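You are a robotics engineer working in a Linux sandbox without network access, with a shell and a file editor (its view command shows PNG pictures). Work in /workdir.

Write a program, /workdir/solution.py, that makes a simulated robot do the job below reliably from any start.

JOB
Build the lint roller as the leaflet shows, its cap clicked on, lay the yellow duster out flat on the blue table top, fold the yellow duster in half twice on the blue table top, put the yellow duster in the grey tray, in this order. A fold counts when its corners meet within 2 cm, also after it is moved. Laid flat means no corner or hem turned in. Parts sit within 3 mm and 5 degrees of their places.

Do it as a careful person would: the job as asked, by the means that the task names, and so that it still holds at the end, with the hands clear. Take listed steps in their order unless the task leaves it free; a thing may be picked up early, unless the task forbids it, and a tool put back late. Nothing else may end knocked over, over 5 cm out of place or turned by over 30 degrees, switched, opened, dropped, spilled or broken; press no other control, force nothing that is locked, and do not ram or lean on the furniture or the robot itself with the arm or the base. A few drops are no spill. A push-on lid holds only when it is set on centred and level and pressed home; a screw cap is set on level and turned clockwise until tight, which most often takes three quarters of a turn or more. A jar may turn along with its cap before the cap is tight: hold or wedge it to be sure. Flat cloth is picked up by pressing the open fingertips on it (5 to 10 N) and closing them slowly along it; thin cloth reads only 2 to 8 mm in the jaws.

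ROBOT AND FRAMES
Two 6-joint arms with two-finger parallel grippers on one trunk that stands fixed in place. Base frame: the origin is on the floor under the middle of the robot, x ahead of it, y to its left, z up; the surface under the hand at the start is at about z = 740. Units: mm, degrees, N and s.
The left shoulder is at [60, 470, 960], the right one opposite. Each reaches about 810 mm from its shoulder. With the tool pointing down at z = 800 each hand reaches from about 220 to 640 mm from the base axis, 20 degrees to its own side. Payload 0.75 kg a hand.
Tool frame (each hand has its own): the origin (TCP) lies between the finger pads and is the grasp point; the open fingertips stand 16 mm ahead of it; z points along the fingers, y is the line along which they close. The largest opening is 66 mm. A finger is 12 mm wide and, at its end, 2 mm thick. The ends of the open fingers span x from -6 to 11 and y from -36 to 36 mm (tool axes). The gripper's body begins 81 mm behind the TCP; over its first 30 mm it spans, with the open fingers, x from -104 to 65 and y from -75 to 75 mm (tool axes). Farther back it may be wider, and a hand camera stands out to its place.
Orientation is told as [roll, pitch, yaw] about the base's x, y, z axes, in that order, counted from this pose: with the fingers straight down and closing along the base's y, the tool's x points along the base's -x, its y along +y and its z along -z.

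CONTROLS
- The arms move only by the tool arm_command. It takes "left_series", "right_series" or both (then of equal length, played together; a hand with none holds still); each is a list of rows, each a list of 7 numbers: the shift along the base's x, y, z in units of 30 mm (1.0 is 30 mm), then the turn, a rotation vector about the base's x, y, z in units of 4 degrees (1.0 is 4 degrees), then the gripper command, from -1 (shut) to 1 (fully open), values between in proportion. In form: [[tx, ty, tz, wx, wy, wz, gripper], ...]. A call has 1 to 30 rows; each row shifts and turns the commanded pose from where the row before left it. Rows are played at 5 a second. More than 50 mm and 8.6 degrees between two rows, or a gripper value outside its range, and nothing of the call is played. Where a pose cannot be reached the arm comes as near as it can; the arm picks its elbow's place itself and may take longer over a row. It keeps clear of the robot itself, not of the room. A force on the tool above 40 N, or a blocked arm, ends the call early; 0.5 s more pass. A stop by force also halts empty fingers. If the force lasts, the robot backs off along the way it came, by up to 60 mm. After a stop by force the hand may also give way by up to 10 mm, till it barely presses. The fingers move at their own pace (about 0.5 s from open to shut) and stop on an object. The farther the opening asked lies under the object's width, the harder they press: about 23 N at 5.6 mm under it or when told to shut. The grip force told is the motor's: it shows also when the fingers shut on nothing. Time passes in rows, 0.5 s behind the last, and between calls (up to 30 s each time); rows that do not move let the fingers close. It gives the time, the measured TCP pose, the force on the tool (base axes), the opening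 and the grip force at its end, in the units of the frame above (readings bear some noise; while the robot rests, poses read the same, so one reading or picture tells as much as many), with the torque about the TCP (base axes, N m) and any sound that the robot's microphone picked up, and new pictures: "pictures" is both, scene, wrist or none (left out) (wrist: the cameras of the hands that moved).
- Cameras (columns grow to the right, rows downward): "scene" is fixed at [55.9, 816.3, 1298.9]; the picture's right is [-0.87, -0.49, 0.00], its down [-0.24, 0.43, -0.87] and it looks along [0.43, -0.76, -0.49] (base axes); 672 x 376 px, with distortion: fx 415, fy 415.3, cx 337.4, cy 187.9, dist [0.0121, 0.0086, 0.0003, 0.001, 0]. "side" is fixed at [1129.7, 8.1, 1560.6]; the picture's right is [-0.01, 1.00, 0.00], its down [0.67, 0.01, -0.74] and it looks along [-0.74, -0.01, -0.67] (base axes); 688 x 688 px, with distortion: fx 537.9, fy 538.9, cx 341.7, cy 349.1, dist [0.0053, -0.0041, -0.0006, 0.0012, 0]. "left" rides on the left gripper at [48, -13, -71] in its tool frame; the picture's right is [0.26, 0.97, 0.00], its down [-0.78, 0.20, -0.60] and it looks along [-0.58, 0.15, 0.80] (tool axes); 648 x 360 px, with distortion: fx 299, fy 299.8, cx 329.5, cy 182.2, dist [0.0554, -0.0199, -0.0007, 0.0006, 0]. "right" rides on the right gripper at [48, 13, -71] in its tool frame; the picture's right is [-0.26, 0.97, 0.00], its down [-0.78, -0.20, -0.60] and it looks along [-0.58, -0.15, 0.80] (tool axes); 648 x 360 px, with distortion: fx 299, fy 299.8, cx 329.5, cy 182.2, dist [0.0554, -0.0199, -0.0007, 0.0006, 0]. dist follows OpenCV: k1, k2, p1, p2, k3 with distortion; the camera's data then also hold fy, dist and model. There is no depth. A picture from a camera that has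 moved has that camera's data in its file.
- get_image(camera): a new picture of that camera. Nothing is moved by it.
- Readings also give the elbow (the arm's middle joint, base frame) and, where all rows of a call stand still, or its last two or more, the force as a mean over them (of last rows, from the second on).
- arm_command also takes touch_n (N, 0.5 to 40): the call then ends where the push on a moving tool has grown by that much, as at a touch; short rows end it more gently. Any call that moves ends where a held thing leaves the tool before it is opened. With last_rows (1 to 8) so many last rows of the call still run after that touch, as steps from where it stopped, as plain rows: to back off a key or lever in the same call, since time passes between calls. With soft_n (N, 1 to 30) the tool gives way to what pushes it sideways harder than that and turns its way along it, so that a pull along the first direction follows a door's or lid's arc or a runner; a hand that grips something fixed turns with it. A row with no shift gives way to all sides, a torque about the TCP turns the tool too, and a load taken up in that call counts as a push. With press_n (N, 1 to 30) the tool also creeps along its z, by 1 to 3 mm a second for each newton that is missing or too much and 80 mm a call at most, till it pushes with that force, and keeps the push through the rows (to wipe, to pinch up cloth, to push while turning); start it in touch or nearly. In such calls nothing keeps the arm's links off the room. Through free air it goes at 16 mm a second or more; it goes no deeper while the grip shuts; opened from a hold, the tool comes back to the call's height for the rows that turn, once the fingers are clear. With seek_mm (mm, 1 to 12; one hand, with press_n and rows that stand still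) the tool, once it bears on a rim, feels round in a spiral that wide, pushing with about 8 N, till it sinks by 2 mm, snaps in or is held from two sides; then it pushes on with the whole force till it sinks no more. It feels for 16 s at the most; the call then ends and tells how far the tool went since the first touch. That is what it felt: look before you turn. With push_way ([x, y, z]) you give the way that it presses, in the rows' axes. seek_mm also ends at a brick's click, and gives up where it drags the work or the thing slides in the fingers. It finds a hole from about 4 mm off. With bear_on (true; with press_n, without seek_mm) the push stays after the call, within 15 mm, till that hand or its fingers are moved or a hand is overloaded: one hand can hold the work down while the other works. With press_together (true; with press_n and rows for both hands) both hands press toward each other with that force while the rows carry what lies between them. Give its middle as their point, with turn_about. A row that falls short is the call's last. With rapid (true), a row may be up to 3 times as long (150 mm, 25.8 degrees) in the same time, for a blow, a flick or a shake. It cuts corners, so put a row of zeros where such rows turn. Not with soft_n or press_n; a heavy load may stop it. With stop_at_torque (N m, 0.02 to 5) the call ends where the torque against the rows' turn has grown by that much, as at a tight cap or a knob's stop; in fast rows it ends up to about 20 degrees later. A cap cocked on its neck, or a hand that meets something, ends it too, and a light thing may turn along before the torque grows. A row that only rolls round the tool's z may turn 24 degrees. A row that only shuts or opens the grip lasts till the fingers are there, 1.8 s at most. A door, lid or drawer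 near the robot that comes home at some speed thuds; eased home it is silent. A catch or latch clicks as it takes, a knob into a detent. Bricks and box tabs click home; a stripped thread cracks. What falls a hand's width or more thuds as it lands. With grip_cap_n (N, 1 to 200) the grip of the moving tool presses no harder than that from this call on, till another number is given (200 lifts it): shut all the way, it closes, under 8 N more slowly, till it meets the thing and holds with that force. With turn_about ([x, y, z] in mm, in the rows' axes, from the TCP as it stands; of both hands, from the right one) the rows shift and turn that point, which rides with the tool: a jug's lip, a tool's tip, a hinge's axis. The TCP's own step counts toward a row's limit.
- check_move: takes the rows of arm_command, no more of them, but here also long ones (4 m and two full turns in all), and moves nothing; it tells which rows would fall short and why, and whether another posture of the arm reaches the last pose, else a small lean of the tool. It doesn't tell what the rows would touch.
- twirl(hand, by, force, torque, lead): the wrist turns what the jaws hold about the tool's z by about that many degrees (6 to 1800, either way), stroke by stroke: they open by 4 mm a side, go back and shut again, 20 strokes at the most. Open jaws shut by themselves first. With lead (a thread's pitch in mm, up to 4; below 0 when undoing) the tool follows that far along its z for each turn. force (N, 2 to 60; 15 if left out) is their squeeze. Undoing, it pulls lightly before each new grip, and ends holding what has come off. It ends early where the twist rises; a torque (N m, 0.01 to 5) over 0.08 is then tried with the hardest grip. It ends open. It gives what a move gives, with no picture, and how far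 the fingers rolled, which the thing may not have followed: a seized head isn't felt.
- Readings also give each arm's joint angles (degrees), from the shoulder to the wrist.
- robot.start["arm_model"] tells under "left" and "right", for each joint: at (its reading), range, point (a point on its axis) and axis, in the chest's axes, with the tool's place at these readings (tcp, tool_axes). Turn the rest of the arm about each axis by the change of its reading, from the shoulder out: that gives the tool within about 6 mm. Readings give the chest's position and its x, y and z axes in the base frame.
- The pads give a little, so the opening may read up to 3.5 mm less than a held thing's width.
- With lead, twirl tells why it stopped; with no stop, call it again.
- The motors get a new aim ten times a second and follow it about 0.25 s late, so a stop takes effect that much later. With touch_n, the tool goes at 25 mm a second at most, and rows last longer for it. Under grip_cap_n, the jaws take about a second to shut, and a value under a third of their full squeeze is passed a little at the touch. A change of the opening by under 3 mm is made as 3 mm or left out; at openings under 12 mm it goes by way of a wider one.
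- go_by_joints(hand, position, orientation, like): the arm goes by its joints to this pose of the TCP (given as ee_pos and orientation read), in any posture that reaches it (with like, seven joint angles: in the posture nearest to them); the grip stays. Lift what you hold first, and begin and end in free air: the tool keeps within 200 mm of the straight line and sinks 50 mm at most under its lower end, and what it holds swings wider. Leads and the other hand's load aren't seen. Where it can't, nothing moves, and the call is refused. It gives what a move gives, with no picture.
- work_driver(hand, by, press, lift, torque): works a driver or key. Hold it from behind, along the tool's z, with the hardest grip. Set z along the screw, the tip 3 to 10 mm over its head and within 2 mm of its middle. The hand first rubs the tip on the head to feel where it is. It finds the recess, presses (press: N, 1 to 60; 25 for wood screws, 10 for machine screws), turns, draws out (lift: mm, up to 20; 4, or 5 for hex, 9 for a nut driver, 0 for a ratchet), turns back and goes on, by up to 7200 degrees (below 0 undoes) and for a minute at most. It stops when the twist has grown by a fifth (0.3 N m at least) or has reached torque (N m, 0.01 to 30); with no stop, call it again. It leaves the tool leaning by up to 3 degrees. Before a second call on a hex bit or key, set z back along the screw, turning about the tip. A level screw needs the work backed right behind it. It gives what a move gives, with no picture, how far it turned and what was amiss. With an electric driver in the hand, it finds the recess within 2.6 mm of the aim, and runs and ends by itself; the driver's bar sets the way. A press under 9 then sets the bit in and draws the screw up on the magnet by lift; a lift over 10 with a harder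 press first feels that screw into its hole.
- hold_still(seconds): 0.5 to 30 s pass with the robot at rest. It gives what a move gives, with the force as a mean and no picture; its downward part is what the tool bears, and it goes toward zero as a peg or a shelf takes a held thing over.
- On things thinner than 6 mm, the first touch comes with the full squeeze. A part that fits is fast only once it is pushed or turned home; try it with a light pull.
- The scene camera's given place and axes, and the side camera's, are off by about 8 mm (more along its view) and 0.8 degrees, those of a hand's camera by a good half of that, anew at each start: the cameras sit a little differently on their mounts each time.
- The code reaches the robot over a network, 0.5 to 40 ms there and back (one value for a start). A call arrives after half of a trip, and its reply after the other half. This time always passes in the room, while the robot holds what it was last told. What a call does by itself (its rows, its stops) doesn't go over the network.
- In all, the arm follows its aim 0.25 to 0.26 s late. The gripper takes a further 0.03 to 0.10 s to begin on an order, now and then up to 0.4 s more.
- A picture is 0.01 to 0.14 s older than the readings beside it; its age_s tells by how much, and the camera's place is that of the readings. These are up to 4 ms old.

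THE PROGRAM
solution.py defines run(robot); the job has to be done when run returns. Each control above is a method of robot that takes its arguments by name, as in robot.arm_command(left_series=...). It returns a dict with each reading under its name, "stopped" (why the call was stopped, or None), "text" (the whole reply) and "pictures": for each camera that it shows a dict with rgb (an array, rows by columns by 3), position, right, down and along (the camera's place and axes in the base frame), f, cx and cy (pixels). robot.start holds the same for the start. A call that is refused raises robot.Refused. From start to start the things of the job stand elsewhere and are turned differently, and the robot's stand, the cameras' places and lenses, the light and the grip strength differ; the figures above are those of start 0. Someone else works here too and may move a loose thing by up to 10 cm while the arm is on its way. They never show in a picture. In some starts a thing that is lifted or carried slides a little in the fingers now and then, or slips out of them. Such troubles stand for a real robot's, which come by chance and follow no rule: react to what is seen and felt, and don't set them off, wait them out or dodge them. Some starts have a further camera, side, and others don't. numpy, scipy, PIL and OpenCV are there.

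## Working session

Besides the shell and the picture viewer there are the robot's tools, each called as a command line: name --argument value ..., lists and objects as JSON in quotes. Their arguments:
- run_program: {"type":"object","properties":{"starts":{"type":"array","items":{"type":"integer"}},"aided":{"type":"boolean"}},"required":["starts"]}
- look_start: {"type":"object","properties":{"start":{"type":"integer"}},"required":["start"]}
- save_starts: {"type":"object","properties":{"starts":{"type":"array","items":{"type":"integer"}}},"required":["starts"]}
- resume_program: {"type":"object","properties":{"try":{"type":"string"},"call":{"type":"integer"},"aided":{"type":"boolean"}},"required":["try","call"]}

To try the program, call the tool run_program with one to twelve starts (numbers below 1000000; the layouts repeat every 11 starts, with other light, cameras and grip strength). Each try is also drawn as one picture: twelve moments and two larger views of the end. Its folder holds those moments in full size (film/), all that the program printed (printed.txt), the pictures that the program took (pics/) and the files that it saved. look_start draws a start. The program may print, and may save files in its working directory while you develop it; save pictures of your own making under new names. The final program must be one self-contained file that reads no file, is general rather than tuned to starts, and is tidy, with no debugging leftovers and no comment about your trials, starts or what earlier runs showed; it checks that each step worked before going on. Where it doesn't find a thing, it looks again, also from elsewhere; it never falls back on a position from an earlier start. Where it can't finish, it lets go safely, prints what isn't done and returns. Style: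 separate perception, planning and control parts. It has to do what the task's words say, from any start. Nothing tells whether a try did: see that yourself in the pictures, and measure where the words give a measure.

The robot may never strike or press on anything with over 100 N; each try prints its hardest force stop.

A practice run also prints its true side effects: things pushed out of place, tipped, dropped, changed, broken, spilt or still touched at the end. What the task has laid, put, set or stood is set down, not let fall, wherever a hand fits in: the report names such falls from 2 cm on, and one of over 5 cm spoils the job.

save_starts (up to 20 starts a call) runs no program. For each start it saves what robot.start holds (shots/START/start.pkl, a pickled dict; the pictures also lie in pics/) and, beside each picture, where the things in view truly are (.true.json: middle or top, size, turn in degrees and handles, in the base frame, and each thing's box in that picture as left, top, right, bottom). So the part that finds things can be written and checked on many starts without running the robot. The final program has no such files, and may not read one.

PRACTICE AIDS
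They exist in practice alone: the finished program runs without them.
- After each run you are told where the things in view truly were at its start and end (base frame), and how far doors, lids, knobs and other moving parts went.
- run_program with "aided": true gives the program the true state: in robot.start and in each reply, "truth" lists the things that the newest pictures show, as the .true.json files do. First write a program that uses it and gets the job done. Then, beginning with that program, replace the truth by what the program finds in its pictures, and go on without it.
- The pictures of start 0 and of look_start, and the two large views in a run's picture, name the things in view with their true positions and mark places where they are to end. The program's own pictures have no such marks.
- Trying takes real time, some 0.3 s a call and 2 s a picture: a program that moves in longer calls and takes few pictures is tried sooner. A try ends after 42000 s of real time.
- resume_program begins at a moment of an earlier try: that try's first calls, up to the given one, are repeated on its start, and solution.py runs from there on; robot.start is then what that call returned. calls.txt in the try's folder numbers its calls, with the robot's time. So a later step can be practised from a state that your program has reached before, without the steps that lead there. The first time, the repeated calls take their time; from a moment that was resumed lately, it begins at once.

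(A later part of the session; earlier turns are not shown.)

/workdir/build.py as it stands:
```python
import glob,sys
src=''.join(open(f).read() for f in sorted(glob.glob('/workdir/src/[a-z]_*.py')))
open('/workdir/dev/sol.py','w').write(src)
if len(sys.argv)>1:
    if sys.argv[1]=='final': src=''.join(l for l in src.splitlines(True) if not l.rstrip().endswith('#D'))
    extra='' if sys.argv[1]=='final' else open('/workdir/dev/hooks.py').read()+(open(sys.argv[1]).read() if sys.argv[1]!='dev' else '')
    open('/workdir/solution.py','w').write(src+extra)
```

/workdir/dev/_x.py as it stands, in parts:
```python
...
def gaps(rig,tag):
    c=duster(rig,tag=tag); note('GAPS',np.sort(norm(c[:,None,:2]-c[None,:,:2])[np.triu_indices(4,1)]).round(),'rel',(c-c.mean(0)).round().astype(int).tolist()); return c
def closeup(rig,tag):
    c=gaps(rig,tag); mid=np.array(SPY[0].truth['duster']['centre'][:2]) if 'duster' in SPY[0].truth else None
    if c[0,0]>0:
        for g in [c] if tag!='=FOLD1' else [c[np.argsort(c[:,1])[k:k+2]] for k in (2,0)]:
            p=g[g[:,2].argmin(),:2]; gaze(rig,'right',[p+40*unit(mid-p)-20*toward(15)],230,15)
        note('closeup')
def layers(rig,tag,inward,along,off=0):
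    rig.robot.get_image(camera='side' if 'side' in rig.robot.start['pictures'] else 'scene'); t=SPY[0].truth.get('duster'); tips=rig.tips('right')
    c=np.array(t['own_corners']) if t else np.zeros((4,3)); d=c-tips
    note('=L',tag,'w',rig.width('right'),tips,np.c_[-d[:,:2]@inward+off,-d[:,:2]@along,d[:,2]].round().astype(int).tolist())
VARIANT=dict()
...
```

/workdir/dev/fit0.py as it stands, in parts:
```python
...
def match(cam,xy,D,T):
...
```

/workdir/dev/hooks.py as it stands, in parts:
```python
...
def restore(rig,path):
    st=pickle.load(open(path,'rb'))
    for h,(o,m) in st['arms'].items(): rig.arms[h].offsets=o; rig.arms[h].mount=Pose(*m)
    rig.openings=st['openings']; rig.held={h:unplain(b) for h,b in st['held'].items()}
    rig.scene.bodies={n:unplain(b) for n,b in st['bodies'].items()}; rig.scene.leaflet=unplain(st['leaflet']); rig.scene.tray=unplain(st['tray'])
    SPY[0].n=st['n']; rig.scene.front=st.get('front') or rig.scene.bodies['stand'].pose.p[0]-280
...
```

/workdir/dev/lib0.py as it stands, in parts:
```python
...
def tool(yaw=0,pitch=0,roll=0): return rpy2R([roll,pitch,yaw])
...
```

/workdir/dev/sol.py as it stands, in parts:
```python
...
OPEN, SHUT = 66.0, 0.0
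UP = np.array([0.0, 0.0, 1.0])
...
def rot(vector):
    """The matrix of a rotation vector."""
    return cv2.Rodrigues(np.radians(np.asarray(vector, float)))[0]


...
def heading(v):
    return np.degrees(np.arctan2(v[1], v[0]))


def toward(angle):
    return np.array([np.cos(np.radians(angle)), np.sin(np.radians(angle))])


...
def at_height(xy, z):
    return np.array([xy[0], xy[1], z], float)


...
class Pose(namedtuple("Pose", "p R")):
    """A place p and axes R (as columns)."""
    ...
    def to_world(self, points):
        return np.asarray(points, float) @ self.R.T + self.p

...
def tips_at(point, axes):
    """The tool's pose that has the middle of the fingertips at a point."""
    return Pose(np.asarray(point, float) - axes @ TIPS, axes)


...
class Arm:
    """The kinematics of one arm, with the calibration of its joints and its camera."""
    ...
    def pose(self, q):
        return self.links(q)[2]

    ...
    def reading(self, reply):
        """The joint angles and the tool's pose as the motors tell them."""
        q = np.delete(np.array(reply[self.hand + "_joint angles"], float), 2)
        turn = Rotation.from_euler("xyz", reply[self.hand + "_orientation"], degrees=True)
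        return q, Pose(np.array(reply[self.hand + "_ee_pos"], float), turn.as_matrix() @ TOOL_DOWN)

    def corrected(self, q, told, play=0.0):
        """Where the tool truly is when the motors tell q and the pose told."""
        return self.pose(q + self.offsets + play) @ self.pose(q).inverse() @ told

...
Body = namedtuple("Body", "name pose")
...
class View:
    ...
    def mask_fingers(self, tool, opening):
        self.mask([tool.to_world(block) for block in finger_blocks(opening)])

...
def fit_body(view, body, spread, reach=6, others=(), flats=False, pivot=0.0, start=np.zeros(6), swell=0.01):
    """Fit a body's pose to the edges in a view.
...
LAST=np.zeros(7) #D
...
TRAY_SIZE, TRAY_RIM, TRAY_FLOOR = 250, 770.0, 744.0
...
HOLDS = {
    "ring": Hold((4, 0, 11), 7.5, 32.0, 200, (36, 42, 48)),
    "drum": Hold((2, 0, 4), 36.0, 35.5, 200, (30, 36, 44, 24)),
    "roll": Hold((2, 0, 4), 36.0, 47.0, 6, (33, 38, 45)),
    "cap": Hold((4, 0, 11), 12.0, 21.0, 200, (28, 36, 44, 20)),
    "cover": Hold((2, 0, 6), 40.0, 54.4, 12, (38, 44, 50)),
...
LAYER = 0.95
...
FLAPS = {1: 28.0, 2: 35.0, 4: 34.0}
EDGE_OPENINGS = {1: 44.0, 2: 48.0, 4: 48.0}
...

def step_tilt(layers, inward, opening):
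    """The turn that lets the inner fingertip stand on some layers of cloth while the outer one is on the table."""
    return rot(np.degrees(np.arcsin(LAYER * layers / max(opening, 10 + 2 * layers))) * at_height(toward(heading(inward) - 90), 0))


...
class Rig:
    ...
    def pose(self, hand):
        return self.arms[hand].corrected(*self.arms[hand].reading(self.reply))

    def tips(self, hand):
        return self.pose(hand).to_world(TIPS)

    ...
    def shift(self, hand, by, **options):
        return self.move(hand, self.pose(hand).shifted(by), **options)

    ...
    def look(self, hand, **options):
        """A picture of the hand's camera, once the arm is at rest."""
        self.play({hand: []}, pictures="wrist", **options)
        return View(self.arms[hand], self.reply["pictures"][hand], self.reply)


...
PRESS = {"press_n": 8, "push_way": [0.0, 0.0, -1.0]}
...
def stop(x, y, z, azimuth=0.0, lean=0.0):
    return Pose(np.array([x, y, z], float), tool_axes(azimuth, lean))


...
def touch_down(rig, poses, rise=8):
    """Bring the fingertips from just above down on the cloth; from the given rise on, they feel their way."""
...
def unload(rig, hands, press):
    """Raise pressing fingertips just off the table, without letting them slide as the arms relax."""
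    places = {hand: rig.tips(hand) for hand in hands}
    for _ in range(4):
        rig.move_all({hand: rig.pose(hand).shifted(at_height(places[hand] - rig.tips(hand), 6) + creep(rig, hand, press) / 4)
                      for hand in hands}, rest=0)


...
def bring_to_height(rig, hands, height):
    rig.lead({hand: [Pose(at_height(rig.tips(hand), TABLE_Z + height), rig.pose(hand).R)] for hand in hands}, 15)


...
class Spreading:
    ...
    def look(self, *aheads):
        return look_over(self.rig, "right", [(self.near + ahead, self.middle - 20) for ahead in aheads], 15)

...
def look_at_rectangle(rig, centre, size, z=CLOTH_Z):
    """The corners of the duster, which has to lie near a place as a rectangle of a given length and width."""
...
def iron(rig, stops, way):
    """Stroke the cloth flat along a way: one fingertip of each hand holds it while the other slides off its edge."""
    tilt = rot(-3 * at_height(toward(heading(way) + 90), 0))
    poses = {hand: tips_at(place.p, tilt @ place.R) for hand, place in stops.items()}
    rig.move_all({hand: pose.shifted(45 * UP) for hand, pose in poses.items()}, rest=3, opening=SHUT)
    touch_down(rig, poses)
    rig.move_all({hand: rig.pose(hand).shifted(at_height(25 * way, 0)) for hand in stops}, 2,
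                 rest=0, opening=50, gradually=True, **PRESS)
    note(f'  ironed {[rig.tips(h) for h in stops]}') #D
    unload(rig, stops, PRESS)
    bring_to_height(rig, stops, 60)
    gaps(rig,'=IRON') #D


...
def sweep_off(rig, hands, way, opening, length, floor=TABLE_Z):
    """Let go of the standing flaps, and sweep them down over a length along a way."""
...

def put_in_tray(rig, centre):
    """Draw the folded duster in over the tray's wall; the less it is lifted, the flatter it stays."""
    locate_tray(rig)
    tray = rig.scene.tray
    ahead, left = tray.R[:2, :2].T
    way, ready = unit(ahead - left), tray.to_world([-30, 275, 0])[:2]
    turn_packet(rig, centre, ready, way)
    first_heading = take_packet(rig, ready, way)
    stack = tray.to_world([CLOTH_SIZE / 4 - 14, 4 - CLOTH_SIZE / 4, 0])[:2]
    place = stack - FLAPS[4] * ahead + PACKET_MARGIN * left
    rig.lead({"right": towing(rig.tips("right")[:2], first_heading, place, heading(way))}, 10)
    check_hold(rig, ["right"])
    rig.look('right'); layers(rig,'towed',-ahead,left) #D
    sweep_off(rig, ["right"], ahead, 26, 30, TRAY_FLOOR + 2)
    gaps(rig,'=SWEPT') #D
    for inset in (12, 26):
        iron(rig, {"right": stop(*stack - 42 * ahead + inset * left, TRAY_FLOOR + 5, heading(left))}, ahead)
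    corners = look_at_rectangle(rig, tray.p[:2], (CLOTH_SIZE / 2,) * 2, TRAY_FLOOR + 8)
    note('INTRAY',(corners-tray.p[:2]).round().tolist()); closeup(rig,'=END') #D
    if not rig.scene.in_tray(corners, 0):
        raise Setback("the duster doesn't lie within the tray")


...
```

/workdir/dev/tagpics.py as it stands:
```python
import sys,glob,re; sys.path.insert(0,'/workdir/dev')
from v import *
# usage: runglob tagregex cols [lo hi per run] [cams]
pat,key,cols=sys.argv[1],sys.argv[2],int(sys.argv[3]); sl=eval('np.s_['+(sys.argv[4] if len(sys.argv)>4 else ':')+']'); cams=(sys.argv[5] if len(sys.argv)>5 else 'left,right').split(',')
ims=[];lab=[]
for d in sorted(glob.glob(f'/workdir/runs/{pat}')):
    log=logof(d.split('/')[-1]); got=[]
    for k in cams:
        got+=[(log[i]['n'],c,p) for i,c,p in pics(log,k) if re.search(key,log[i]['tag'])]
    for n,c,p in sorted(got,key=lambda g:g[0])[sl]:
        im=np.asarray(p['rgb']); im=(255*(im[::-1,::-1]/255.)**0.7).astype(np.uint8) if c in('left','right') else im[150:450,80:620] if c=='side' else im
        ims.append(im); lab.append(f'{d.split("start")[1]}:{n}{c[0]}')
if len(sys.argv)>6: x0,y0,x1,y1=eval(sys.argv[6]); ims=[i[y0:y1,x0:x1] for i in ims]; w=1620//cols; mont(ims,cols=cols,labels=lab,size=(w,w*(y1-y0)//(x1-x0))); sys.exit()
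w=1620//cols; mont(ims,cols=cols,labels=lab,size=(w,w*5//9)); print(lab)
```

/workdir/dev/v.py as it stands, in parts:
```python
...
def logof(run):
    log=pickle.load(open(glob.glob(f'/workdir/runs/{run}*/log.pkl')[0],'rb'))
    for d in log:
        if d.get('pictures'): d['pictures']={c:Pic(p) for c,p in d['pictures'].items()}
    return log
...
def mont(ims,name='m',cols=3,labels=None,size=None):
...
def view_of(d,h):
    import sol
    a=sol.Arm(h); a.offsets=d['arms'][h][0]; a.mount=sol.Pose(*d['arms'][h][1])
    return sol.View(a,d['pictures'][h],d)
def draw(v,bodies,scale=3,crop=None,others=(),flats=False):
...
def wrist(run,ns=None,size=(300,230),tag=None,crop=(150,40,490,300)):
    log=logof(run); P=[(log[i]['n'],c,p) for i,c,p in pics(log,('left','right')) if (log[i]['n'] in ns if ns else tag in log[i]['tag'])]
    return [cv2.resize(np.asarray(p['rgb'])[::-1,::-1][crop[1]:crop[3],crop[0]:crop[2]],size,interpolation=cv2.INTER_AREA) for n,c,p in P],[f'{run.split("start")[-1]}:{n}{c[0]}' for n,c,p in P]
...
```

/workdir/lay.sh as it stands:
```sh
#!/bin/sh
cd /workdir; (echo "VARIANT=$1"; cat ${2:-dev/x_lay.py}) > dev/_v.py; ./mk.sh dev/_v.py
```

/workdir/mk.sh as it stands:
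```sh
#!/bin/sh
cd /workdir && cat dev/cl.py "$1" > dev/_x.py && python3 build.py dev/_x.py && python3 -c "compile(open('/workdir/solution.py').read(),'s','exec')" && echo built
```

```bash
cd /workdir && ls runs/122_start111 | grep -v sil_; for r in $(ls runs | head -60); do grep -ah "width" runs/$r/out.txt 2>/dev/null | grep -aE "width (4[0-9]|5[0-9]|3[7-9])" | sed -E 's/.*width ([0-9.]+ [0-9.]+).*/\1/' | tr '\n' ';' | sed "s/^/$r /; s/$/\n/"; done | head -40
cat > dev/wide.py <<'E'
import sys,time; sys.path.insert(0,'/workdir/dev')
from v import *
from sol import *
ims=[];lab=[]
for run,name,ns in (('123_start122','cover',(368,382)),('122_start111','roll',(180,189))):
    byn={x['n']:x for x in logof(run)}
    for n in ns:
        d=byn[n]; v=view_of(d,'right'); a=Arm('left'); a.offsets=d['arms']['left'][0]; tool=a.corrected(*a.reading(d)); v.mask_fingers(tool,d['left_grip_width'])
        h=HOLDS[name]; body=Body(name,Pose(tool.to_world(h.point)-h.height*UP,rot([0,0,heading(tool.R[:,1])-90])))
        t=time.time(); res=[]
        for s in product(range(-12,25,8),range(-40,9,8),range(-50,51,10)):
            f=fit_body(v,body,(20,1.5,30,1,40,1),7,[],True,h.height,[s[0],0,s[1],0,s[2],0],0.3); res.append((f.quality*(len(f.match.points)>50),len(f.match.points),LAST[:6].copy(),f))
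        res.sort(key=lambda r:-r[0]); print(run,n,round(time.time()-t),[(round(r[0],2),r[1],r[2][[0,2,4]]) for r in res[:60:6]])
        ims.append(draw(v,[body,res[0][3].body],1)); lab.append(n)
mont(ims,'wide',2,lab)
E
python3 build.py; (nohup python3 dev/wide.py > /tmp/wide.txt 2>&1 &); head -c 300 solution.py; tail -8 solution.py
```

```text
calls.txt
ck_drum.pkl
ck_ring.pkl
ck_survey.pkl
film
film.png
log.pkl
out.txt
pics
printed.txt
solution.py
010_start0 44.8 10.6;53.6 13.6;
012_start0 44.4 13.0;54.0 15.6;
012_start2 44.5 12.3;54.2 16.3;
012_start5 44.2 11.5;52.5 16.0;
015_start0 43.7 22.0;
016_start20 44.4 16.6;53.9 15.9;
016_start21 43.5 14.9;
016_start22 43.9 15.8;53.8 15.8;
016_start23 42.9 15.8;
016_start25 43.9 16.7;52.3 16.2;
016_start26 44.1 16.2;54.2 15.8;
016_start27 44.0 15.8;52.4 15.9;
016_start28 42.6 15.7;
016_start29 42.8 16.1;
016_start30 43.2 15.8;52.4 15.4;
016_start31 44.0 16.2;
017_start32 45.0 4.8;53.6 10.9;
017_start33 45.5 6.2;53.5 9.8;
017_start34 44.2 6.1;54.1 9.7;
017_start35 45.6 4.8;54.3 9.5;
017_start37 45.2 6.4;54.3 11.3;
017_start38 45.1 6.6;52.8 9.9;
017_start39 44.1 5.6;52.8 9.6;
023_start40 44.2 4.6;
023_start41 44.6 5.3;54.0 9.9;
023_start42 45.3 6.4;54.1 12.0;
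023_start43 44.5 5.8;53.7 10.0;
023_start44 45.3 6.4;53.9 10.2;
023_start45 44.3 3.8;52.7 11.8;
"""Build a lint roller, then spread a duster, fold it twice and put it in a tray.

The program has five parts: geometry, perception, planning, control and the job.
Lengths are in mm and angles in degrees, in the robot's base frame unless told otherwise.
"""
from collections import namedtuple
from co    c=np.array(t['own_corners']) if t else np.zeros((4,3)); d=c-tips
    note('=L',tag,'w',rig.width('right'),tips,np.c_[-d[:,:2]@inward+off,-d[:,:2]@along,d[:,2]].round().astype(int).tolist())
VARIANT=dict()
def main(rig,spy):
    V=dict(ck='123_start114/ck_fold2',centre=(352,-101),flap=34,open=48); V.update(VARIANT); globals().update({k:v for k,v in V.items() if k.isupper()})
    restore(rig,f'/workdir/runs/{V["ck"]}.pkl'); FLAPS[4]=V['flap']; EDGE_OPENINGS[4]=V['open']
    globals()['locate_tray']=lambda rig:None
    put_in_tray(rig,np.array(V['centre']))
```

resume_program --try "123_start114" --call 801 --aided true

```text
start 114: the program ran to its end; ended at 1240 s after 82 calls; force stops 0; side effects: none; picture: runs/127_start114/film.png
truly, at the start (base frame, mm): roller drum middle [251.0, 101.0, 784.0], turned -35.0 degrees; bearing ring middle [523.0, 111.0, 746.0], turned -113.0 degrees; fresh lint roll middle [421.0, 366.0, 790.0], turned -69.0 degrees; roller cover middle [262.0, 370.0, 802.0], turned 33.0 degrees; roller end cap middle [434.0, 210.0, 749.0], turned 3.0 degrees; yellow duster middle [494.0, -39.0, 763.0], its own corners [[543.0, 60.0, 745.0], [477.0, -35.0, 741.0], [392.0, -90.0, 742.0], [566.0, -65.0, 742.0]], 18% lying open; blue table top top [560.0, 5.0, 740.0], turned -90.0 degrees; tray top [390.0, -340.0, 744.0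], turned -90.0 degrees; lint roller handle middle [490.0, 275.0, 849.0], turned -90.0 degrees; leaflet middle [713.0, 274.0, 873.0], turned -107.0 degrees; grey tray middle [390.0, -340.0, 755.0], turned -90.0 degrees
truly, at the end (base frame, mm): roller drum middle [490.0, 275.0, 897.0], turned 61.0 degrees; bearing ring middle [490.0, 274.0, 847.0], turned -118.0 degrees; fresh lint roll middle [491.0, 274.0, 891.0], turned -28.0 degrees; roller cover middle [490.0, 273.0, 903.0], turned 132.0 degrees; roller end cap middle [490.0, 275.0, 951.0], turned -17.0 degrees; yellow duster middle [341.0, -281.0, 753.0], its own corners [[474.0, -400.0, 745.0], [385.0, -213.0, 744.0], [381.0, -214.0, 745.0], [462.0, -419.0, 745.0]], 41% lying open; blue table top top [560.0, 5.0, 740.0], turned -90.0 degrees; tray top [390.0, -340.0, 744.0], turned -90.0 degrees; grey tray middle [390.0, -340.0, 755.0], turned -90.0 degrees; lint roller handle middle [490.0, 275.0, 849.0], turned -91.0 degrees
```

```bash
cd /workdir && cat /tmp/wide.txt; cat > dev/t.sh <<'E'
cd /workdir; R=$(ls runs | tail -1); grep -aE "=L|GAPS|level|corner|INTRAY|Error|Setback|stop|SHORT|ironed" runs/$R/out.txt | sed -E 's/array//g; s/ t=[0-9]+//' | cut -c1-170; python3 dev/tagpics.py $R "${1:-closeup/gaze|put_in_tray/look|take_packet/look|layers|see_corner}" 4 : right,side,scene >/dev/null; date
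E
sh dev/t.sh
```

```text
123_start122 368 4 [(0.96, 118, array([-14.7, -28.2,  34.5])), (0.57, 118, array([ -9.1, -31.1,  29.8])), (0.53, 102, array([-1.7, -9.6, 34.6])), (0.44, 119, array([  0.9, -36.2,  26.7])), (0.4, 117, array([ -0.4, -36. ,  22.1])), (0.39, 120, array([ 3. , -2.7, 34.6])), (0.38, 112, array([ 8.7,  5.4, 34.6])), (0.37, 124, array([-10.8, -35.1,  47.8])), (0.36, 69, array([ 15.9,   5.9, -29.8])), (0.34, 70, array([ 16.7,   2. , -45.8]))]
123_start122 382 4 [(0.41, 121, array([-15.5, -28.5,  51.9])), (0.37, 125, array([ 21. , -32.7,  20.8])), (0.35, 108, array([-3. , -4. , 10.3])), (0.34, 103, array([-8.8, -9.1, -0.4])), (0.33, 125, array([ 10.2, -40.2,  29.7])), (0.32, 123, array([ 13.2, -40.3,  19.9])), (0.31, 102, array([-1.6, -8. ,  2.6])), (0.3, 65, array([-12.2, -15.3, -17.4])), (0.3, 91, array([-16.5,   5.5, -25.7])), (0.29, 106, array([-13.3,  -5. ,  -4.7]))]
122_start111 180 4 [(0.56, 96, array([-13.8, -36.2,  37.7])), (0.49, 97, array([ -8.9, -29.8,  37.7])), (0.46, 97, array([ -6.2, -26.5,  37.7])), (0.42, 101, array([ -1.6, -19.5,  35.8])), (0.39, 94, array([-17.7, -45.1,  30.2])), (0.37, 80, array([  3.4, -16.4, -42.9])), (0.36, 100, array([ 11.7, -30. ,  22.7])), (0.34, 74, array([ 13. , -12.8, -46.2])), (0.33, 82, array([  1.3, -23.3, -46. ])), (0.32, 119, array([  6.6, -10. ,  38.1]))]
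122_start111 189 5 [(0.45, 77, array([ -3.9,   9.7, -35.8])), (0.38, 59, array([ 1.7,  6.3, -9.8])), (0.37, 74, array([ -8.3,   1.2, -26. ])), (0.35, 80, array([ -9.9,   9.5, -38.3])), (0.34, 60, array([ 14.1,   9.1, -15.6])), (0.33, 51, array([ 12.5,  11. , -28.4])), (0.32, 86, array([ 20.1, -16.3, -48.1])), (0.32, 90, array([ 14.5, -27.1,  18.3])), (0.31, 61, array([  8.9,   7.3, -10. ])), (0.3, 92, array([  7. , -40.7,  21.5]))]
[806] rt=6 GAPS [ 4.  9. 10. 12. 13. 15.]
[823] rt=88 GAPS [ 4.  9. 11. 12. 14. 15.]
[825] rt=92   corner right [ 454.4 -147.2] [ 456.4 -149.1]
[834] rt=133 level right 1.3:52 2.2:28 2.9:24 3.6:21 4.3:-2
[836] rt=138 =L pressed w 48.0 [ 448.3 -118.1  743.6] [[29, 20, 8], [22, 17, -2], [18, 19, -1], [18, 29, -3]]
[844] rt=173 =L scooped w 3.3 [ 423.3 -122.1  749.2] [[5, 18, 8], [13, 9, -5], [10, 11, -4], [-1, 20, -4]]
[848] rt=236 =L towed w 2.6 [ 431.3 -389.   758.8] [[5, 19, 7], [-46, -176, -15], [-50, -175, -14], [1, 21, -5]]
[854] rt=257 GAPS [  4.  23. 204. 205. 219. 219.] rel [[43, -89, 1], [-36, 99, -1], [-40, 98, 0], [32, -109, 0]]
[860] rt=291   ironed [([ 450.2, -407.5,  749.8])]
[866] rt=303 GAPS [  4.  21. 206. 207. 220. 221.] rel [[46, -89, 1], [-39, 99, -1], [-43, 98, 0], [36, -108, 0]]
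[872] rt=333   ironed [([ 453. , -395. ,  749.8])]
[878] rt=341 GAPS [  4.  22. 207. 208. 220. 220.] rel [[48, -88, 0], [-40, 98, -1], [-44, 98, 0], [36, -108, 0]]
[883] rt=347 GAPS [  4.  22. 207. 208. 220. 220.]
    corners = look_at_rectangle(rig, tray.p[:2], (CLOTH_SIZE / 2,) * 2, TRAY_FLOOR + 8)
    raise Setback("the duster doesn't lie as it should")
<run_path>.Setback: the duster doesn't lie as it should
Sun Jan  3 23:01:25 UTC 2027
```

View /workdir/view/m.png

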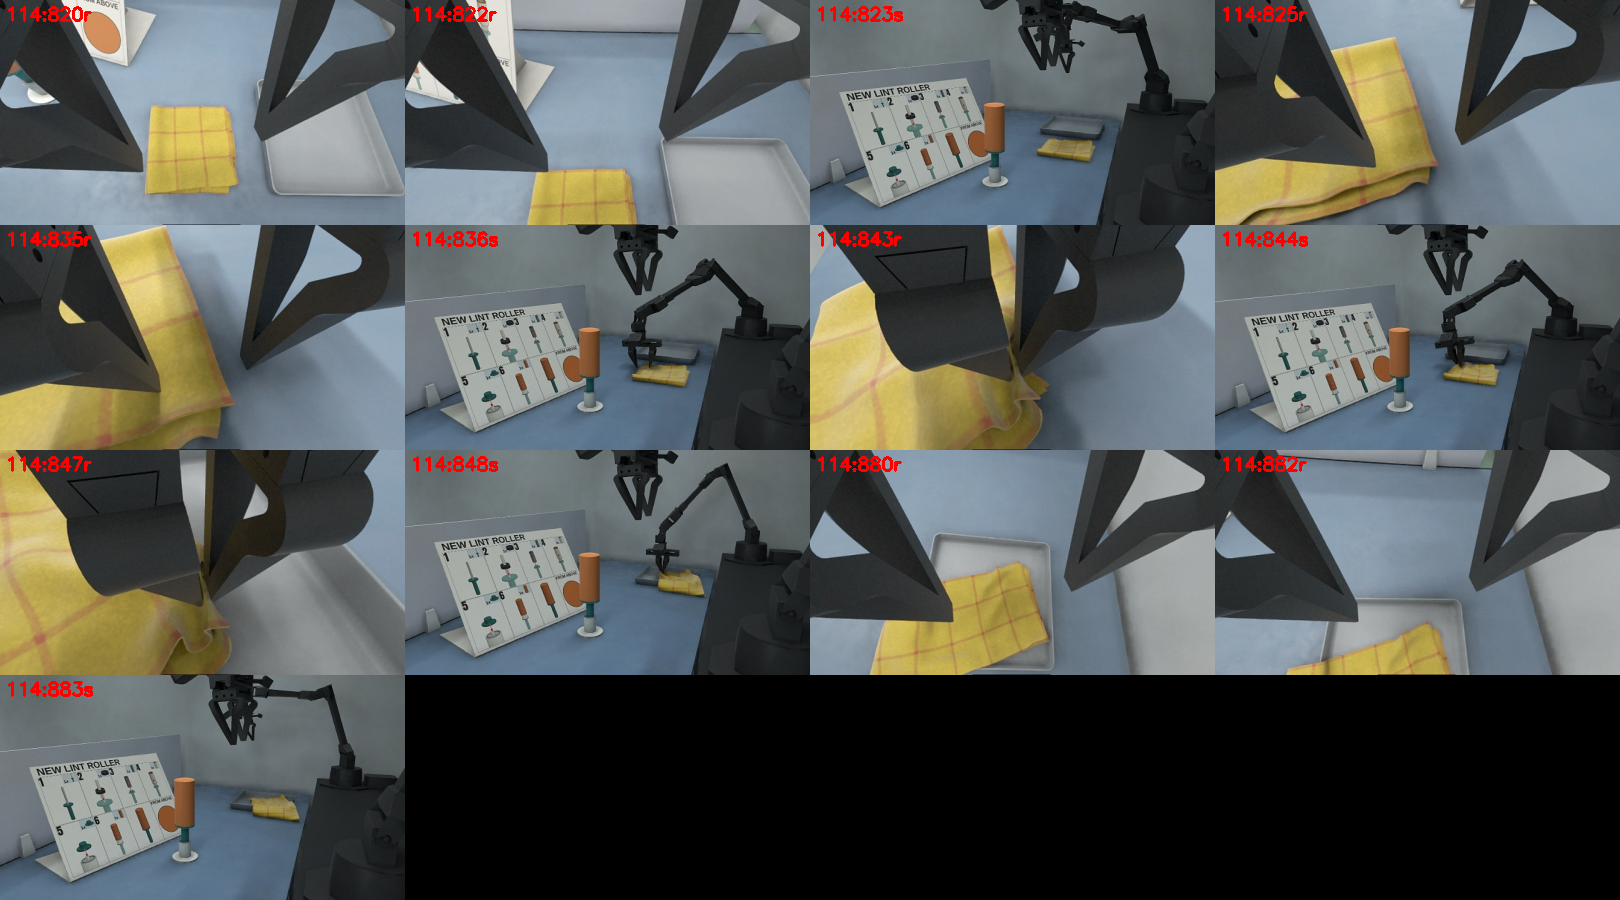

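View /workdir/view/wide.png

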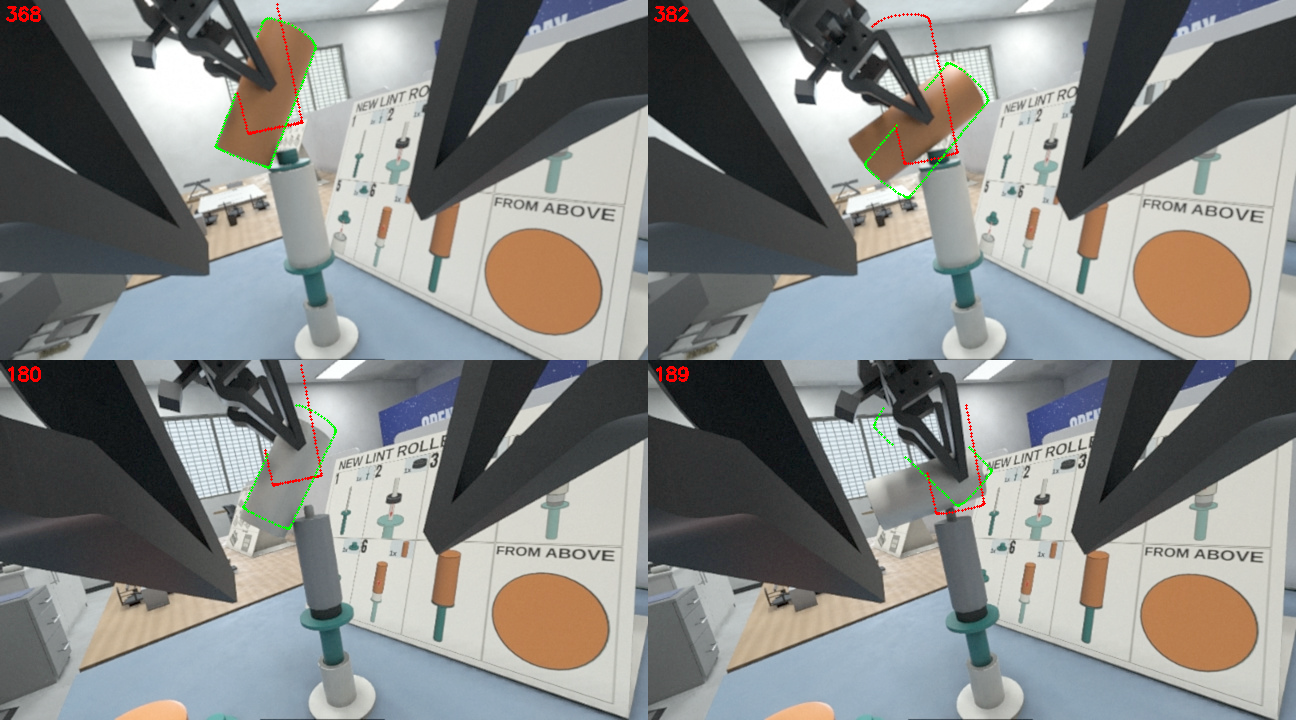

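```bash
cd /workdir && python3 - <<'E'
import sys; sys.path.insert(0,'dev'); from v import *
for d in logof('127_'): 
    if 815<=d['n']<=826: print(d['n'],d['tag'])
E
head -3 runs/127_start114/calls.txt | cut -c1-100; tail -2 runs/127_start114/calls.txt | cut -c1-100
cat > dev/x_t3.py <<'E'
def main(rig,spy):
    V=dict(ck='123_start114/ck_fold2',n=818,flap=34,open=48); V.update(VARIANT); globals().update({k:v for k,v in V.items() if k.isupper()})
    restore(rig,f'/workdir/runs/{V["ck"]}.pkl'); FLAPS[4]=V['flap']; EDGE_OPENINGS[4]=V['open']; spy.n=V['n']
    globals()['locate_tray']=globals()['turn_packet']=lambda *a:None
    put_in_tray(rig,None)
E
python3 - <<'E'
import sys; sys.path.insert(0,'/workdir/dev'); from ed import *
sub('j_folding','place = stack - FLAPS[4] * ahead','place = stack - 36 * ahead')
E
./lay.sh "dict(flap=48,open=60,PACKET_MARGIN=34)" dev/x_t3.py
```

```text
815 main/put_in_tray/turn_packet/unload/move_all/play
816 main/put_in_tray/turn_packet/unload/move_all/play
817 main/put_in_tray/turn_packet/unload/move_all/play
818 main/put_in_tray/turn_packet/bring_to_height/lead/play
819 main/put_in_tray/take_packet/look_at_packet/look_at_rectangle/look_over/gaze/travel/play
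820 main/put_in_tray/take_packet/look_at_packet/look_at_rectangle/look_over/gaze/look/play
821 main/put_in_tray/take_packet/look_at_packet/look_at_rectangle/look_over/gaze/travel/play
822 main/put_in_tray/take_packet/look_at_packet/look_at_rectangle/look_over/gaze/look/play
823 main/put_in_tray/take_packet/look_at_packet/look_at_rectangle/duster
824 main/put_in_tray/take_packet/travel/play
825 main/put_in_tray/take_packet/see_corner/look/play
826 main/put_in_tray/take_packet/touch_down/move_all/play
1 2.6 s arm_command
2 3.4 s arm_command
3 5.0 s arm_command
882 1240.0 s arm_command
883 1240.1 s get_image
built
```

resume_program --try "127_start114" --call 818 --aided true

```text
start 114: the program ran to its end; ended at 1247 s after 72 calls; force stops 0; side effects: none; picture: runs/128_start114/film.png
truly, at the start (base frame, mm): roller drum middle [251.0, 101.0, 784.0], turned -35.0 degrees; bearing ring middle [523.0, 111.0, 746.0], turned -113.0 degrees; fresh lint roll middle [421.0, 366.0, 790.0], turned -69.0 degrees; roller cover middle [262.0, 370.0, 802.0], turned 33.0 degrees; roller end cap middle [434.0, 210.0, 749.0], turned 3.0 degrees; yellow duster middle [494.0, -39.0, 763.0], its own corners [[543.0, 60.0, 745.0], [477.0, -35.0, 741.0], [392.0, -90.0, 742.0], [566.0, -65.0, 742.0]], 18% lying open; blue table top top [560.0, 5.0, 740.0], turned -90.0 degrees; tray top [390.0, -340.0, 744.0], turned -90.0 degrees; lint roller handle middle [490.0, 275.0, 849.0], turned -90.0 degrees; leaflet middle [713.0, 274.0, 873.0], turned -107.0 degrees; grey tray middle [390.0, -340.0, 755.0], turned -90.0 degrees
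truly, at the end (base frame, mm): roller cover middle [490.0, 273.0, 903.0], turned 132.0 degrees; yellow duster middle [385.0, -334.0, 749.0], its own corners [[487.0, -407.0, 752.0], [460.0, -415.0, 745.0], [458.0, -414.0, 747.0], [468.0, -426.0, 745.0]], 27% lying open; blue table top top [560.0, 5.0, 740.0], turned -90.0 degrees; tray top [390.0, -340.0, 744.0], turned -90.0 degrees; grey tray middle [390.0, -340.0, 755.0], turned -90.0 degrees; lint roller handle middle [490.0, 275.0, 849.0], turned -91.0 degrees
```

```bash
cd /workdir && sh dev/t.sh 'closeup/gaze|put_in_tray/look|take_packet/look$'
```

```text
[823] rt=6 GAPS [ 4.  9. 11. 12. 14. 15.]
[825] rt=10   corner right [ 453.1 -147. ] [ 456.7 -149.4]
[836] rt=58 level right -0.0:57 1.2:41 2.1:28 2.9:25 3.2:-3
[838] rt=63 =L pressed w 59.6 [ 440.3 -112.7  743.4] [[41, 26, 14], [35, 24, 1], [31, 25, 1], [30, 35, 0]]
[846] rt=140 =L scooped w 4.2 [ 410.  -118.9  746.4] [[12, 27, 28], [10, 11, -4], [0, 26, 8], [7, 30, 25]]
[850] rt=239 =L towed w 4.0 [ 429.7 -384.8  762.3] [[6, 27, 30], [9, 8, -10], [0, 26, 9], [3, 29, 27]]
[856] rt=268 GAPS [ 3. 13. 16. 25. 26. 29.] rel [[18, 8, 1], [-8, 0, -1], [-10, 1, 1], [0, -10, -1]]
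[864] rt=304   ironed [([ 453.7, -410.6,  751.6])]
[870] rt=316 GAPS [ 3. 14. 16. 27. 28. 31.] rel [[19, 8, 4], [-8, 0, -2], [-11, 2, 0], [0, -10, -2]]
[876] rt=349   ironed [([ 450.9, -395.6,  751.4])]
[882] rt=364 GAPS [ 2. 14. 16. 27. 28. 30.] rel [[19, 8, 5], [-8, 0, -2], [-10, 2, 0], [0, -10, -2]]
[887] rt=370 GAPS [ 2. 14. 16. 27. 28. 30.]
[887] rt=370 INTRAY [[-104.0, -87.0], [83.0, -84.0], [84.0, 95.0], [-97.0, 99.0]]
[888] rt=371 GAPS [ 2. 14. 16. 27. 28. 30.] rel [[19, 8, 5], [-8, 0, -2], [-10, 2, 0], [0, -10, -2]]
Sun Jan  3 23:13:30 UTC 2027
```

View /workdir/view/m.png

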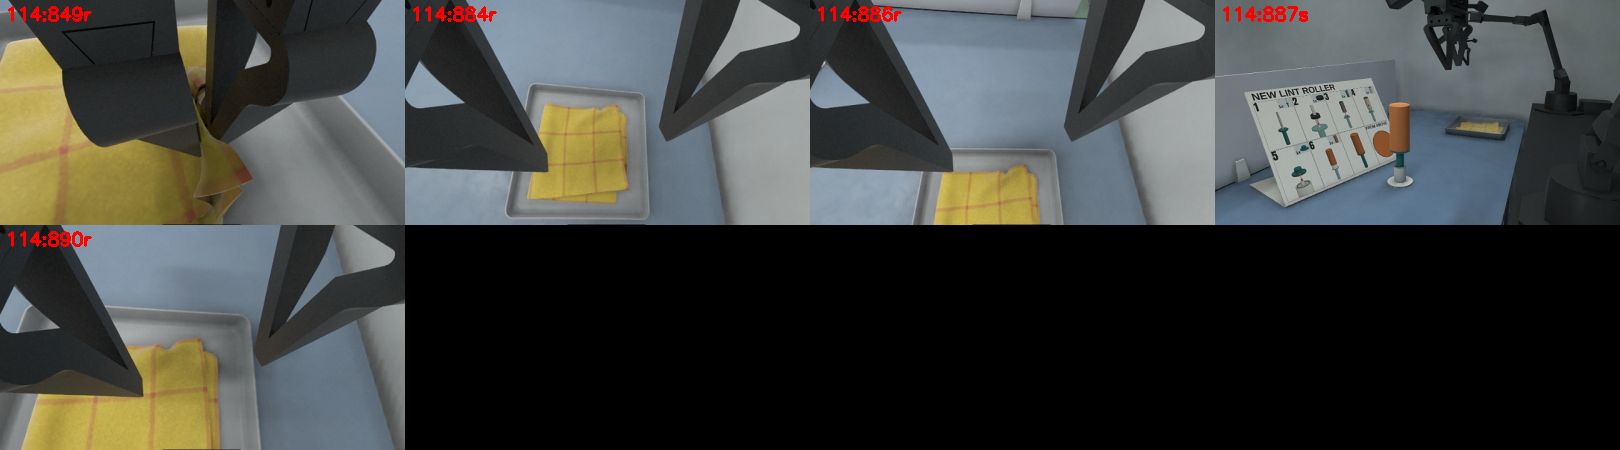

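```bash
cd /workdir && python3 - <<'E'
import glob,re,numpy as np
for r in ['120_start73','121_start73','122_start101','122_start106','122_start108']:
    L=open('runs/'+r+'/out.txt',errors='ignore').read(); L=L[L.find('=FOLD2') if '=FOLD2' in L else 0:].splitlines()
    print(r); w=np.array([1,-1])/2**.5; u=np.array([1,1])/2**.5
    for l in L:
        m=re.search(r' (pressed|scooped \S+|in|lifted|over) \[([^\]]*)\]',l)
        if m: tips=np.array([float(x) for x in m[2].split()])
        if m or re.search('=SWEPT|=END',l):
            c=np.array(eval(re.search(r'\[\[.*\]\]',l).group()))-tips
            print('  ',l.split()[3],tips,np.c_[c[:,:2]@w+(29 if 'pressed' in l else 0),c[:,:2]@u,c[:,2]].round().astype(int).tolist())
        if '=END' in l: break
E
stat -c '%w %y %n' runs/128_start114 runs/128_start114/out.txt runs/128_start114/film.png | cut -c12-19,47-55,71-
python3 - <<'E'
import sys; sys.path.insert(0,'/workdir/dev'); from v import *
cat(wrist('128_start114',[837,845,849,890],size=(780,600),crop=(180,100,518,360)),cols=2)
E
```

```text
120_start73
   pressed [426.6 -20.  743.7] [[29, 12, 9], [25, 12, 7], [25, 16, -2], [28, 3, 14]]
   scooped [398.5 -40.6 744.9] [[3, 4, 27], [-12, 7, 16], [-6, 2, 2], [1, 2, 27]]
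   in [ 447.  -546.3  759.7] [[-2, 1, 28], [1, 13, 16], [0, 4, 3], [-3, 3, 28]]
   =SWEPT [ 447.  -546.3  759.7] [[46, -4, 0], [42, 2, -5], [40, -2, -15], [37, 0, 5]]
   =END [ 447.  -546.3  759.7] [[61, 3, -4], [57, 4, -7], [55, 2, -15], [53, 5, 0]]
121_start73
   pressed [ 439.3 -280.7  743.1] [[42, 0, 10], [41, 5, 8], [45, 5, -1], [33, 2, 17]]
   scooped [ 432.7 -270.9  761.9] [[0, -2, 33], [0, 3, 14], [-1, 6, 4], [-2, -1, 32]]
   in [ 441.3 -542.3  763.7] [[-3, -1, 33], [1, 4, 14], [0, 7, 4], [-4, 1, 32]]
   =SWEPT [ 441.3 -542.3  763.7] [[43, -8, 0], [37, -2, -10], [38, -6, -19], [36, -3, 3]]
   =END [ 441.3 -542.3  763.7] [[55, -4, -8], [53, -2, -13], [48, -4, -19], [48, 1, -3]]
122_start101
   pressed [ 488.9 -175.   744.3] [[45, 1, 11], [38, 11, 4], [36, 11, -3], [37, 1, 13]]
   scooped [ 474.7 -164.5  751.4] [[2, 0, 10], [1, 9, 8], [-2, 12, -3], [8, 1, 33]]
   in [ 486.6 -438.6  757.7] [[0, 1, 11], [0, 11, 8], [26, 16, -4], [1, 3, 34]]
   =SWEPT [ 486.6 -438.6  757.7] [[44, -1, -3], [27, 7, -9], [29, 14, -13], [39, 2, 9]]
   =END [ 486.6 -438.6  757.7] [[53, 3, -3], [33, 10, -10], [35, 16, -13], [49, 7, 5]]
122_start106
   pressed [ 441.6 -278.1  743.5] [[38, 7, 0], [37, 10, -2], [37, 5, -2], [21, -2, 0]]
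   scooped [ 422.8 -260.2  753. ] [[2, 12, 16], [-1, 9, 1], [-3, 5, 0], [-2, -2, 0]]
   in [ 441.4 -537.6  759.5] [[1, 14, 20], [0, 11, 2], [-1, 6, 0], [-1, -1, 0]]
   =SWEPT [ 441.4 -537.6  759.5] [[45, 5, -6], [33, 6, -12], [35, 2, -8], [33, -1, -14]]
   =END [ 441.4 -537.6  759.5] [[54, 11, -10], [40, 11, -14], [44, 7, -10], [42, 2, -14]]
122_start108
   pressed [ 431.6 -232.3  743.4] [[49, 9, -1], [41, 10, 15], [38, 14, 12], [45, 10, -2]]
   scooped [ 414.  -216.1  749.6] [[1, 9, 2], [6, 6, 29], [3, 4, 30], [0, 9, -3]]
   in [ 431.6 -487.7  763.3] [[3, 13, 3], [3, 9, 30], [0, 8, 31], [3, 13, -2]]
   =SWEPT [ 431.6 -487.7  763.3] [[47, 13, -18], [48, 12, 2], [44, 16, 3], [27, 11, -18]]
   =END [ 431.6 -487.7  763.3] [[60, 14, -18], [60, 13, -5], [57, 18, -1], [37, 13, -18]]
23:05:32 23:13:230 runs/128_start114
23:06:42 23:12:550 runs/128_start114/out.txt
23:13:23 00:00:000 runs/128_start114/film.png
```

View /workdir/view/m.png

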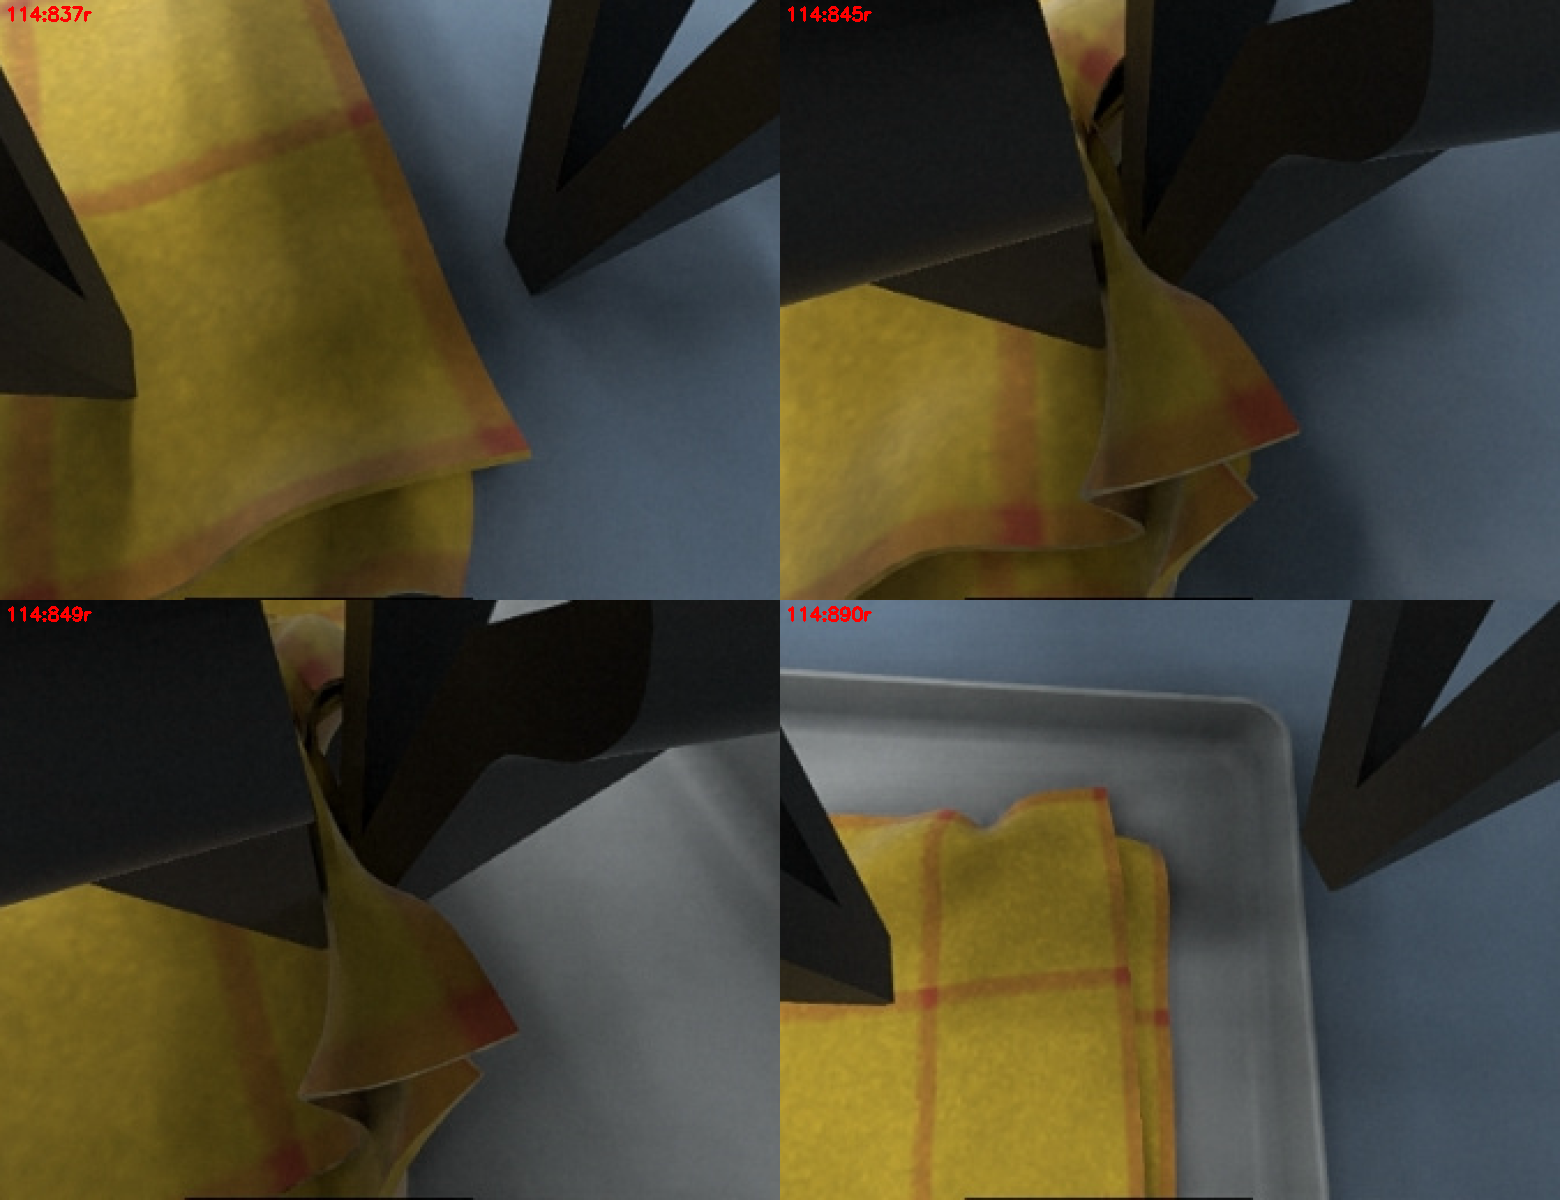

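```bash
cd /workdir && python3 - <<'E'
import sys; sys.path.insert(0,'/workdir/dev'); from ed import *
cut('j_folding','''    sweep_off(rig, ["right"], ahead, 26''','''    corners = look_at_rectangle(rig, tray.p''','''    set_packet_down(rig, ahead, TRAY_FLOOR)
''')
sub('j_folding','def put_in_tray(','''def set_packet_down(rig, way, floor):
    """Pin the layers with the inner fingertip while the outer one lets their flaps go, and stroke these flat along a way."""
    across = toward(heading(way) + 90)
    touch_down(rig, {"right": tips_at(at_height(rig.tips("right"), floor + 3), heeled(way, 8) @ rig.pose("right").R)}, 5)
    place = rig.tips("right")[:2]
    layers(rig,'down',-way,across) #D
    rig.shift("right", at_height(16 * way, 0), pace=2, opening=44, gradually=True, **PRESS)
    rig.look('right',**PRESS); layers(rig,'opened',-way,across,22) #D
    unload(rig, ["right"], PRESS)
    bring_to_height(rig, ["right"], 55)
    rig.look('right'); gaps(rig,'=SWEPT') #D
    for aside in (0, -16):
        iron(rig, {"right": stop(*place - 12 * way + aside * across, floor + 5, heading(across))}, way)


def put_in_tray(''')
sub('j_folding','''    tilt = rot(-3 * at_height(toward(heading(way) + 90), 0))
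    poses = {hand: tips_at(place.p, tilt @ place.R)''','''    poses = {hand: tips_at(place.p, heeled(way, 3) @ place.R)''')
sub('e_planning','def step_tilt(','''def heeled(way, angle):
    """The turn by an angle that raises the fingertip which stands ahead along a way."""
    return rot(angle * at_height(toward(heading(way) - 90), 0))


def step_tilt(''')
sub('e_planning','''rot(np.degrees(np.arcsin(LAYER * layers / max(opening, 10 + 2 * layers))) * at_height(toward(heading(inward) - 90), 0))''','''heeled(inward, np.degrees(np.arcsin(LAYER * layers / max(opening, 10 + 2 * layers))))''')
E
cat > dev/x_t4.py <<'E'
def main(rig,spy):
    V=dict(ck='123_start114/ck_fold2',n=848); V.update(VARIANT); globals().update({k:v for k,v in V.items() if k.isupper()})
    restore(rig,f'/workdir/runs/{V["ck"]}.pkl'); spy.n=V['n']; rig.openings['right']=SHUT
    set_packet_down(rig,rig.scene.tray.R[:2,0],TRAY_FLOOR); closeup(rig,'=END')
E
./lay.sh "dict()" dev/x_t4.py
cat > dev/t.sh <<'E'
cd /workdir; R=$(ls runs | tail -1); grep -aE "=L|GAPS|level|corner|INTRAY|Error|Setback|stop|SHORT|ironed" runs/$R/out.txt | sed -E 's/array//g; s/ t=[0-9]+//' | cut -c1-170
python3 - <<F
import sys; sys.path.insert(0,'/workdir/dev'); from v import *
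cat(wrist('$R',[d['n'] for d in logof('$R') if re.search('closeup|(down|take_packet|in_tray)/look/',d['tag'])],size=(520,400),crop=(180,100,518,360)),cols=3)
F
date
E
```

```text
built
```

resume_program --try "128_start114" --call 848 --aided true

```text
start 114: the program ran to its end; ended at 1248 s after 45 calls; force stops 0; side effects: none; picture: runs/129_start114/film.png
truly, at the start (base frame, mm): roller drum middle [251.0, 101.0, 784.0], turned -35.0 degrees; bearing ring middle [523.0, 111.0, 746.0], turned -113.0 degrees; fresh lint roll middle [421.0, 366.0, 790.0], turned -69.0 degrees; roller cover middle [262.0, 370.0, 802.0], turned 33.0 degrees; roller end cap middle [434.0, 210.0, 749.0], turned 3.0 degrees; yellow duster middle [494.0, -39.0, 763.0], its own corners [[543.0, 60.0, 745.0], [477.0, -35.0, 741.0], [392.0, -90.0, 742.0], [566.0, -65.0, 742.0]], 18% lying open; blue table top top [560.0, 5.0, 740.0], turned -90.0 degrees; tray top [390.0, -340.0, 744.0], turned -90.0 degrees; lint roller handle middle [490.0, 275.0, 849.0], turned -90.0 degrees; leaflet middle [713.0, 274.0, 873.0], turned -107.0 degrees; grey tray middle [390.0, -340.0, 755.0], turned -90.0 degrees
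truly, at the end (base frame, mm): roller cover middle [490.0, 273.0, 903.0], turned 132.0 degrees; yellow duster middle [380.0, -331.0, 749.0], its own corners [[472.0, -413.0, 749.0], [456.0, -407.0, 747.0], [437.0, -417.0, 750.0], [454.0, -426.0, 745.0]], 27% lying open; blue table top top [560.0, 5.0, 740.0], turned -90.0 degrees; tray top [390.0, -340.0, 744.0], turned -90.0 degrees; grey tray middle [390.0, -340.0, 755.0], turned -90.0 degrees; lint roller handle middle [490.0, 275.0, 849.0], turned -91.0 degrees
```

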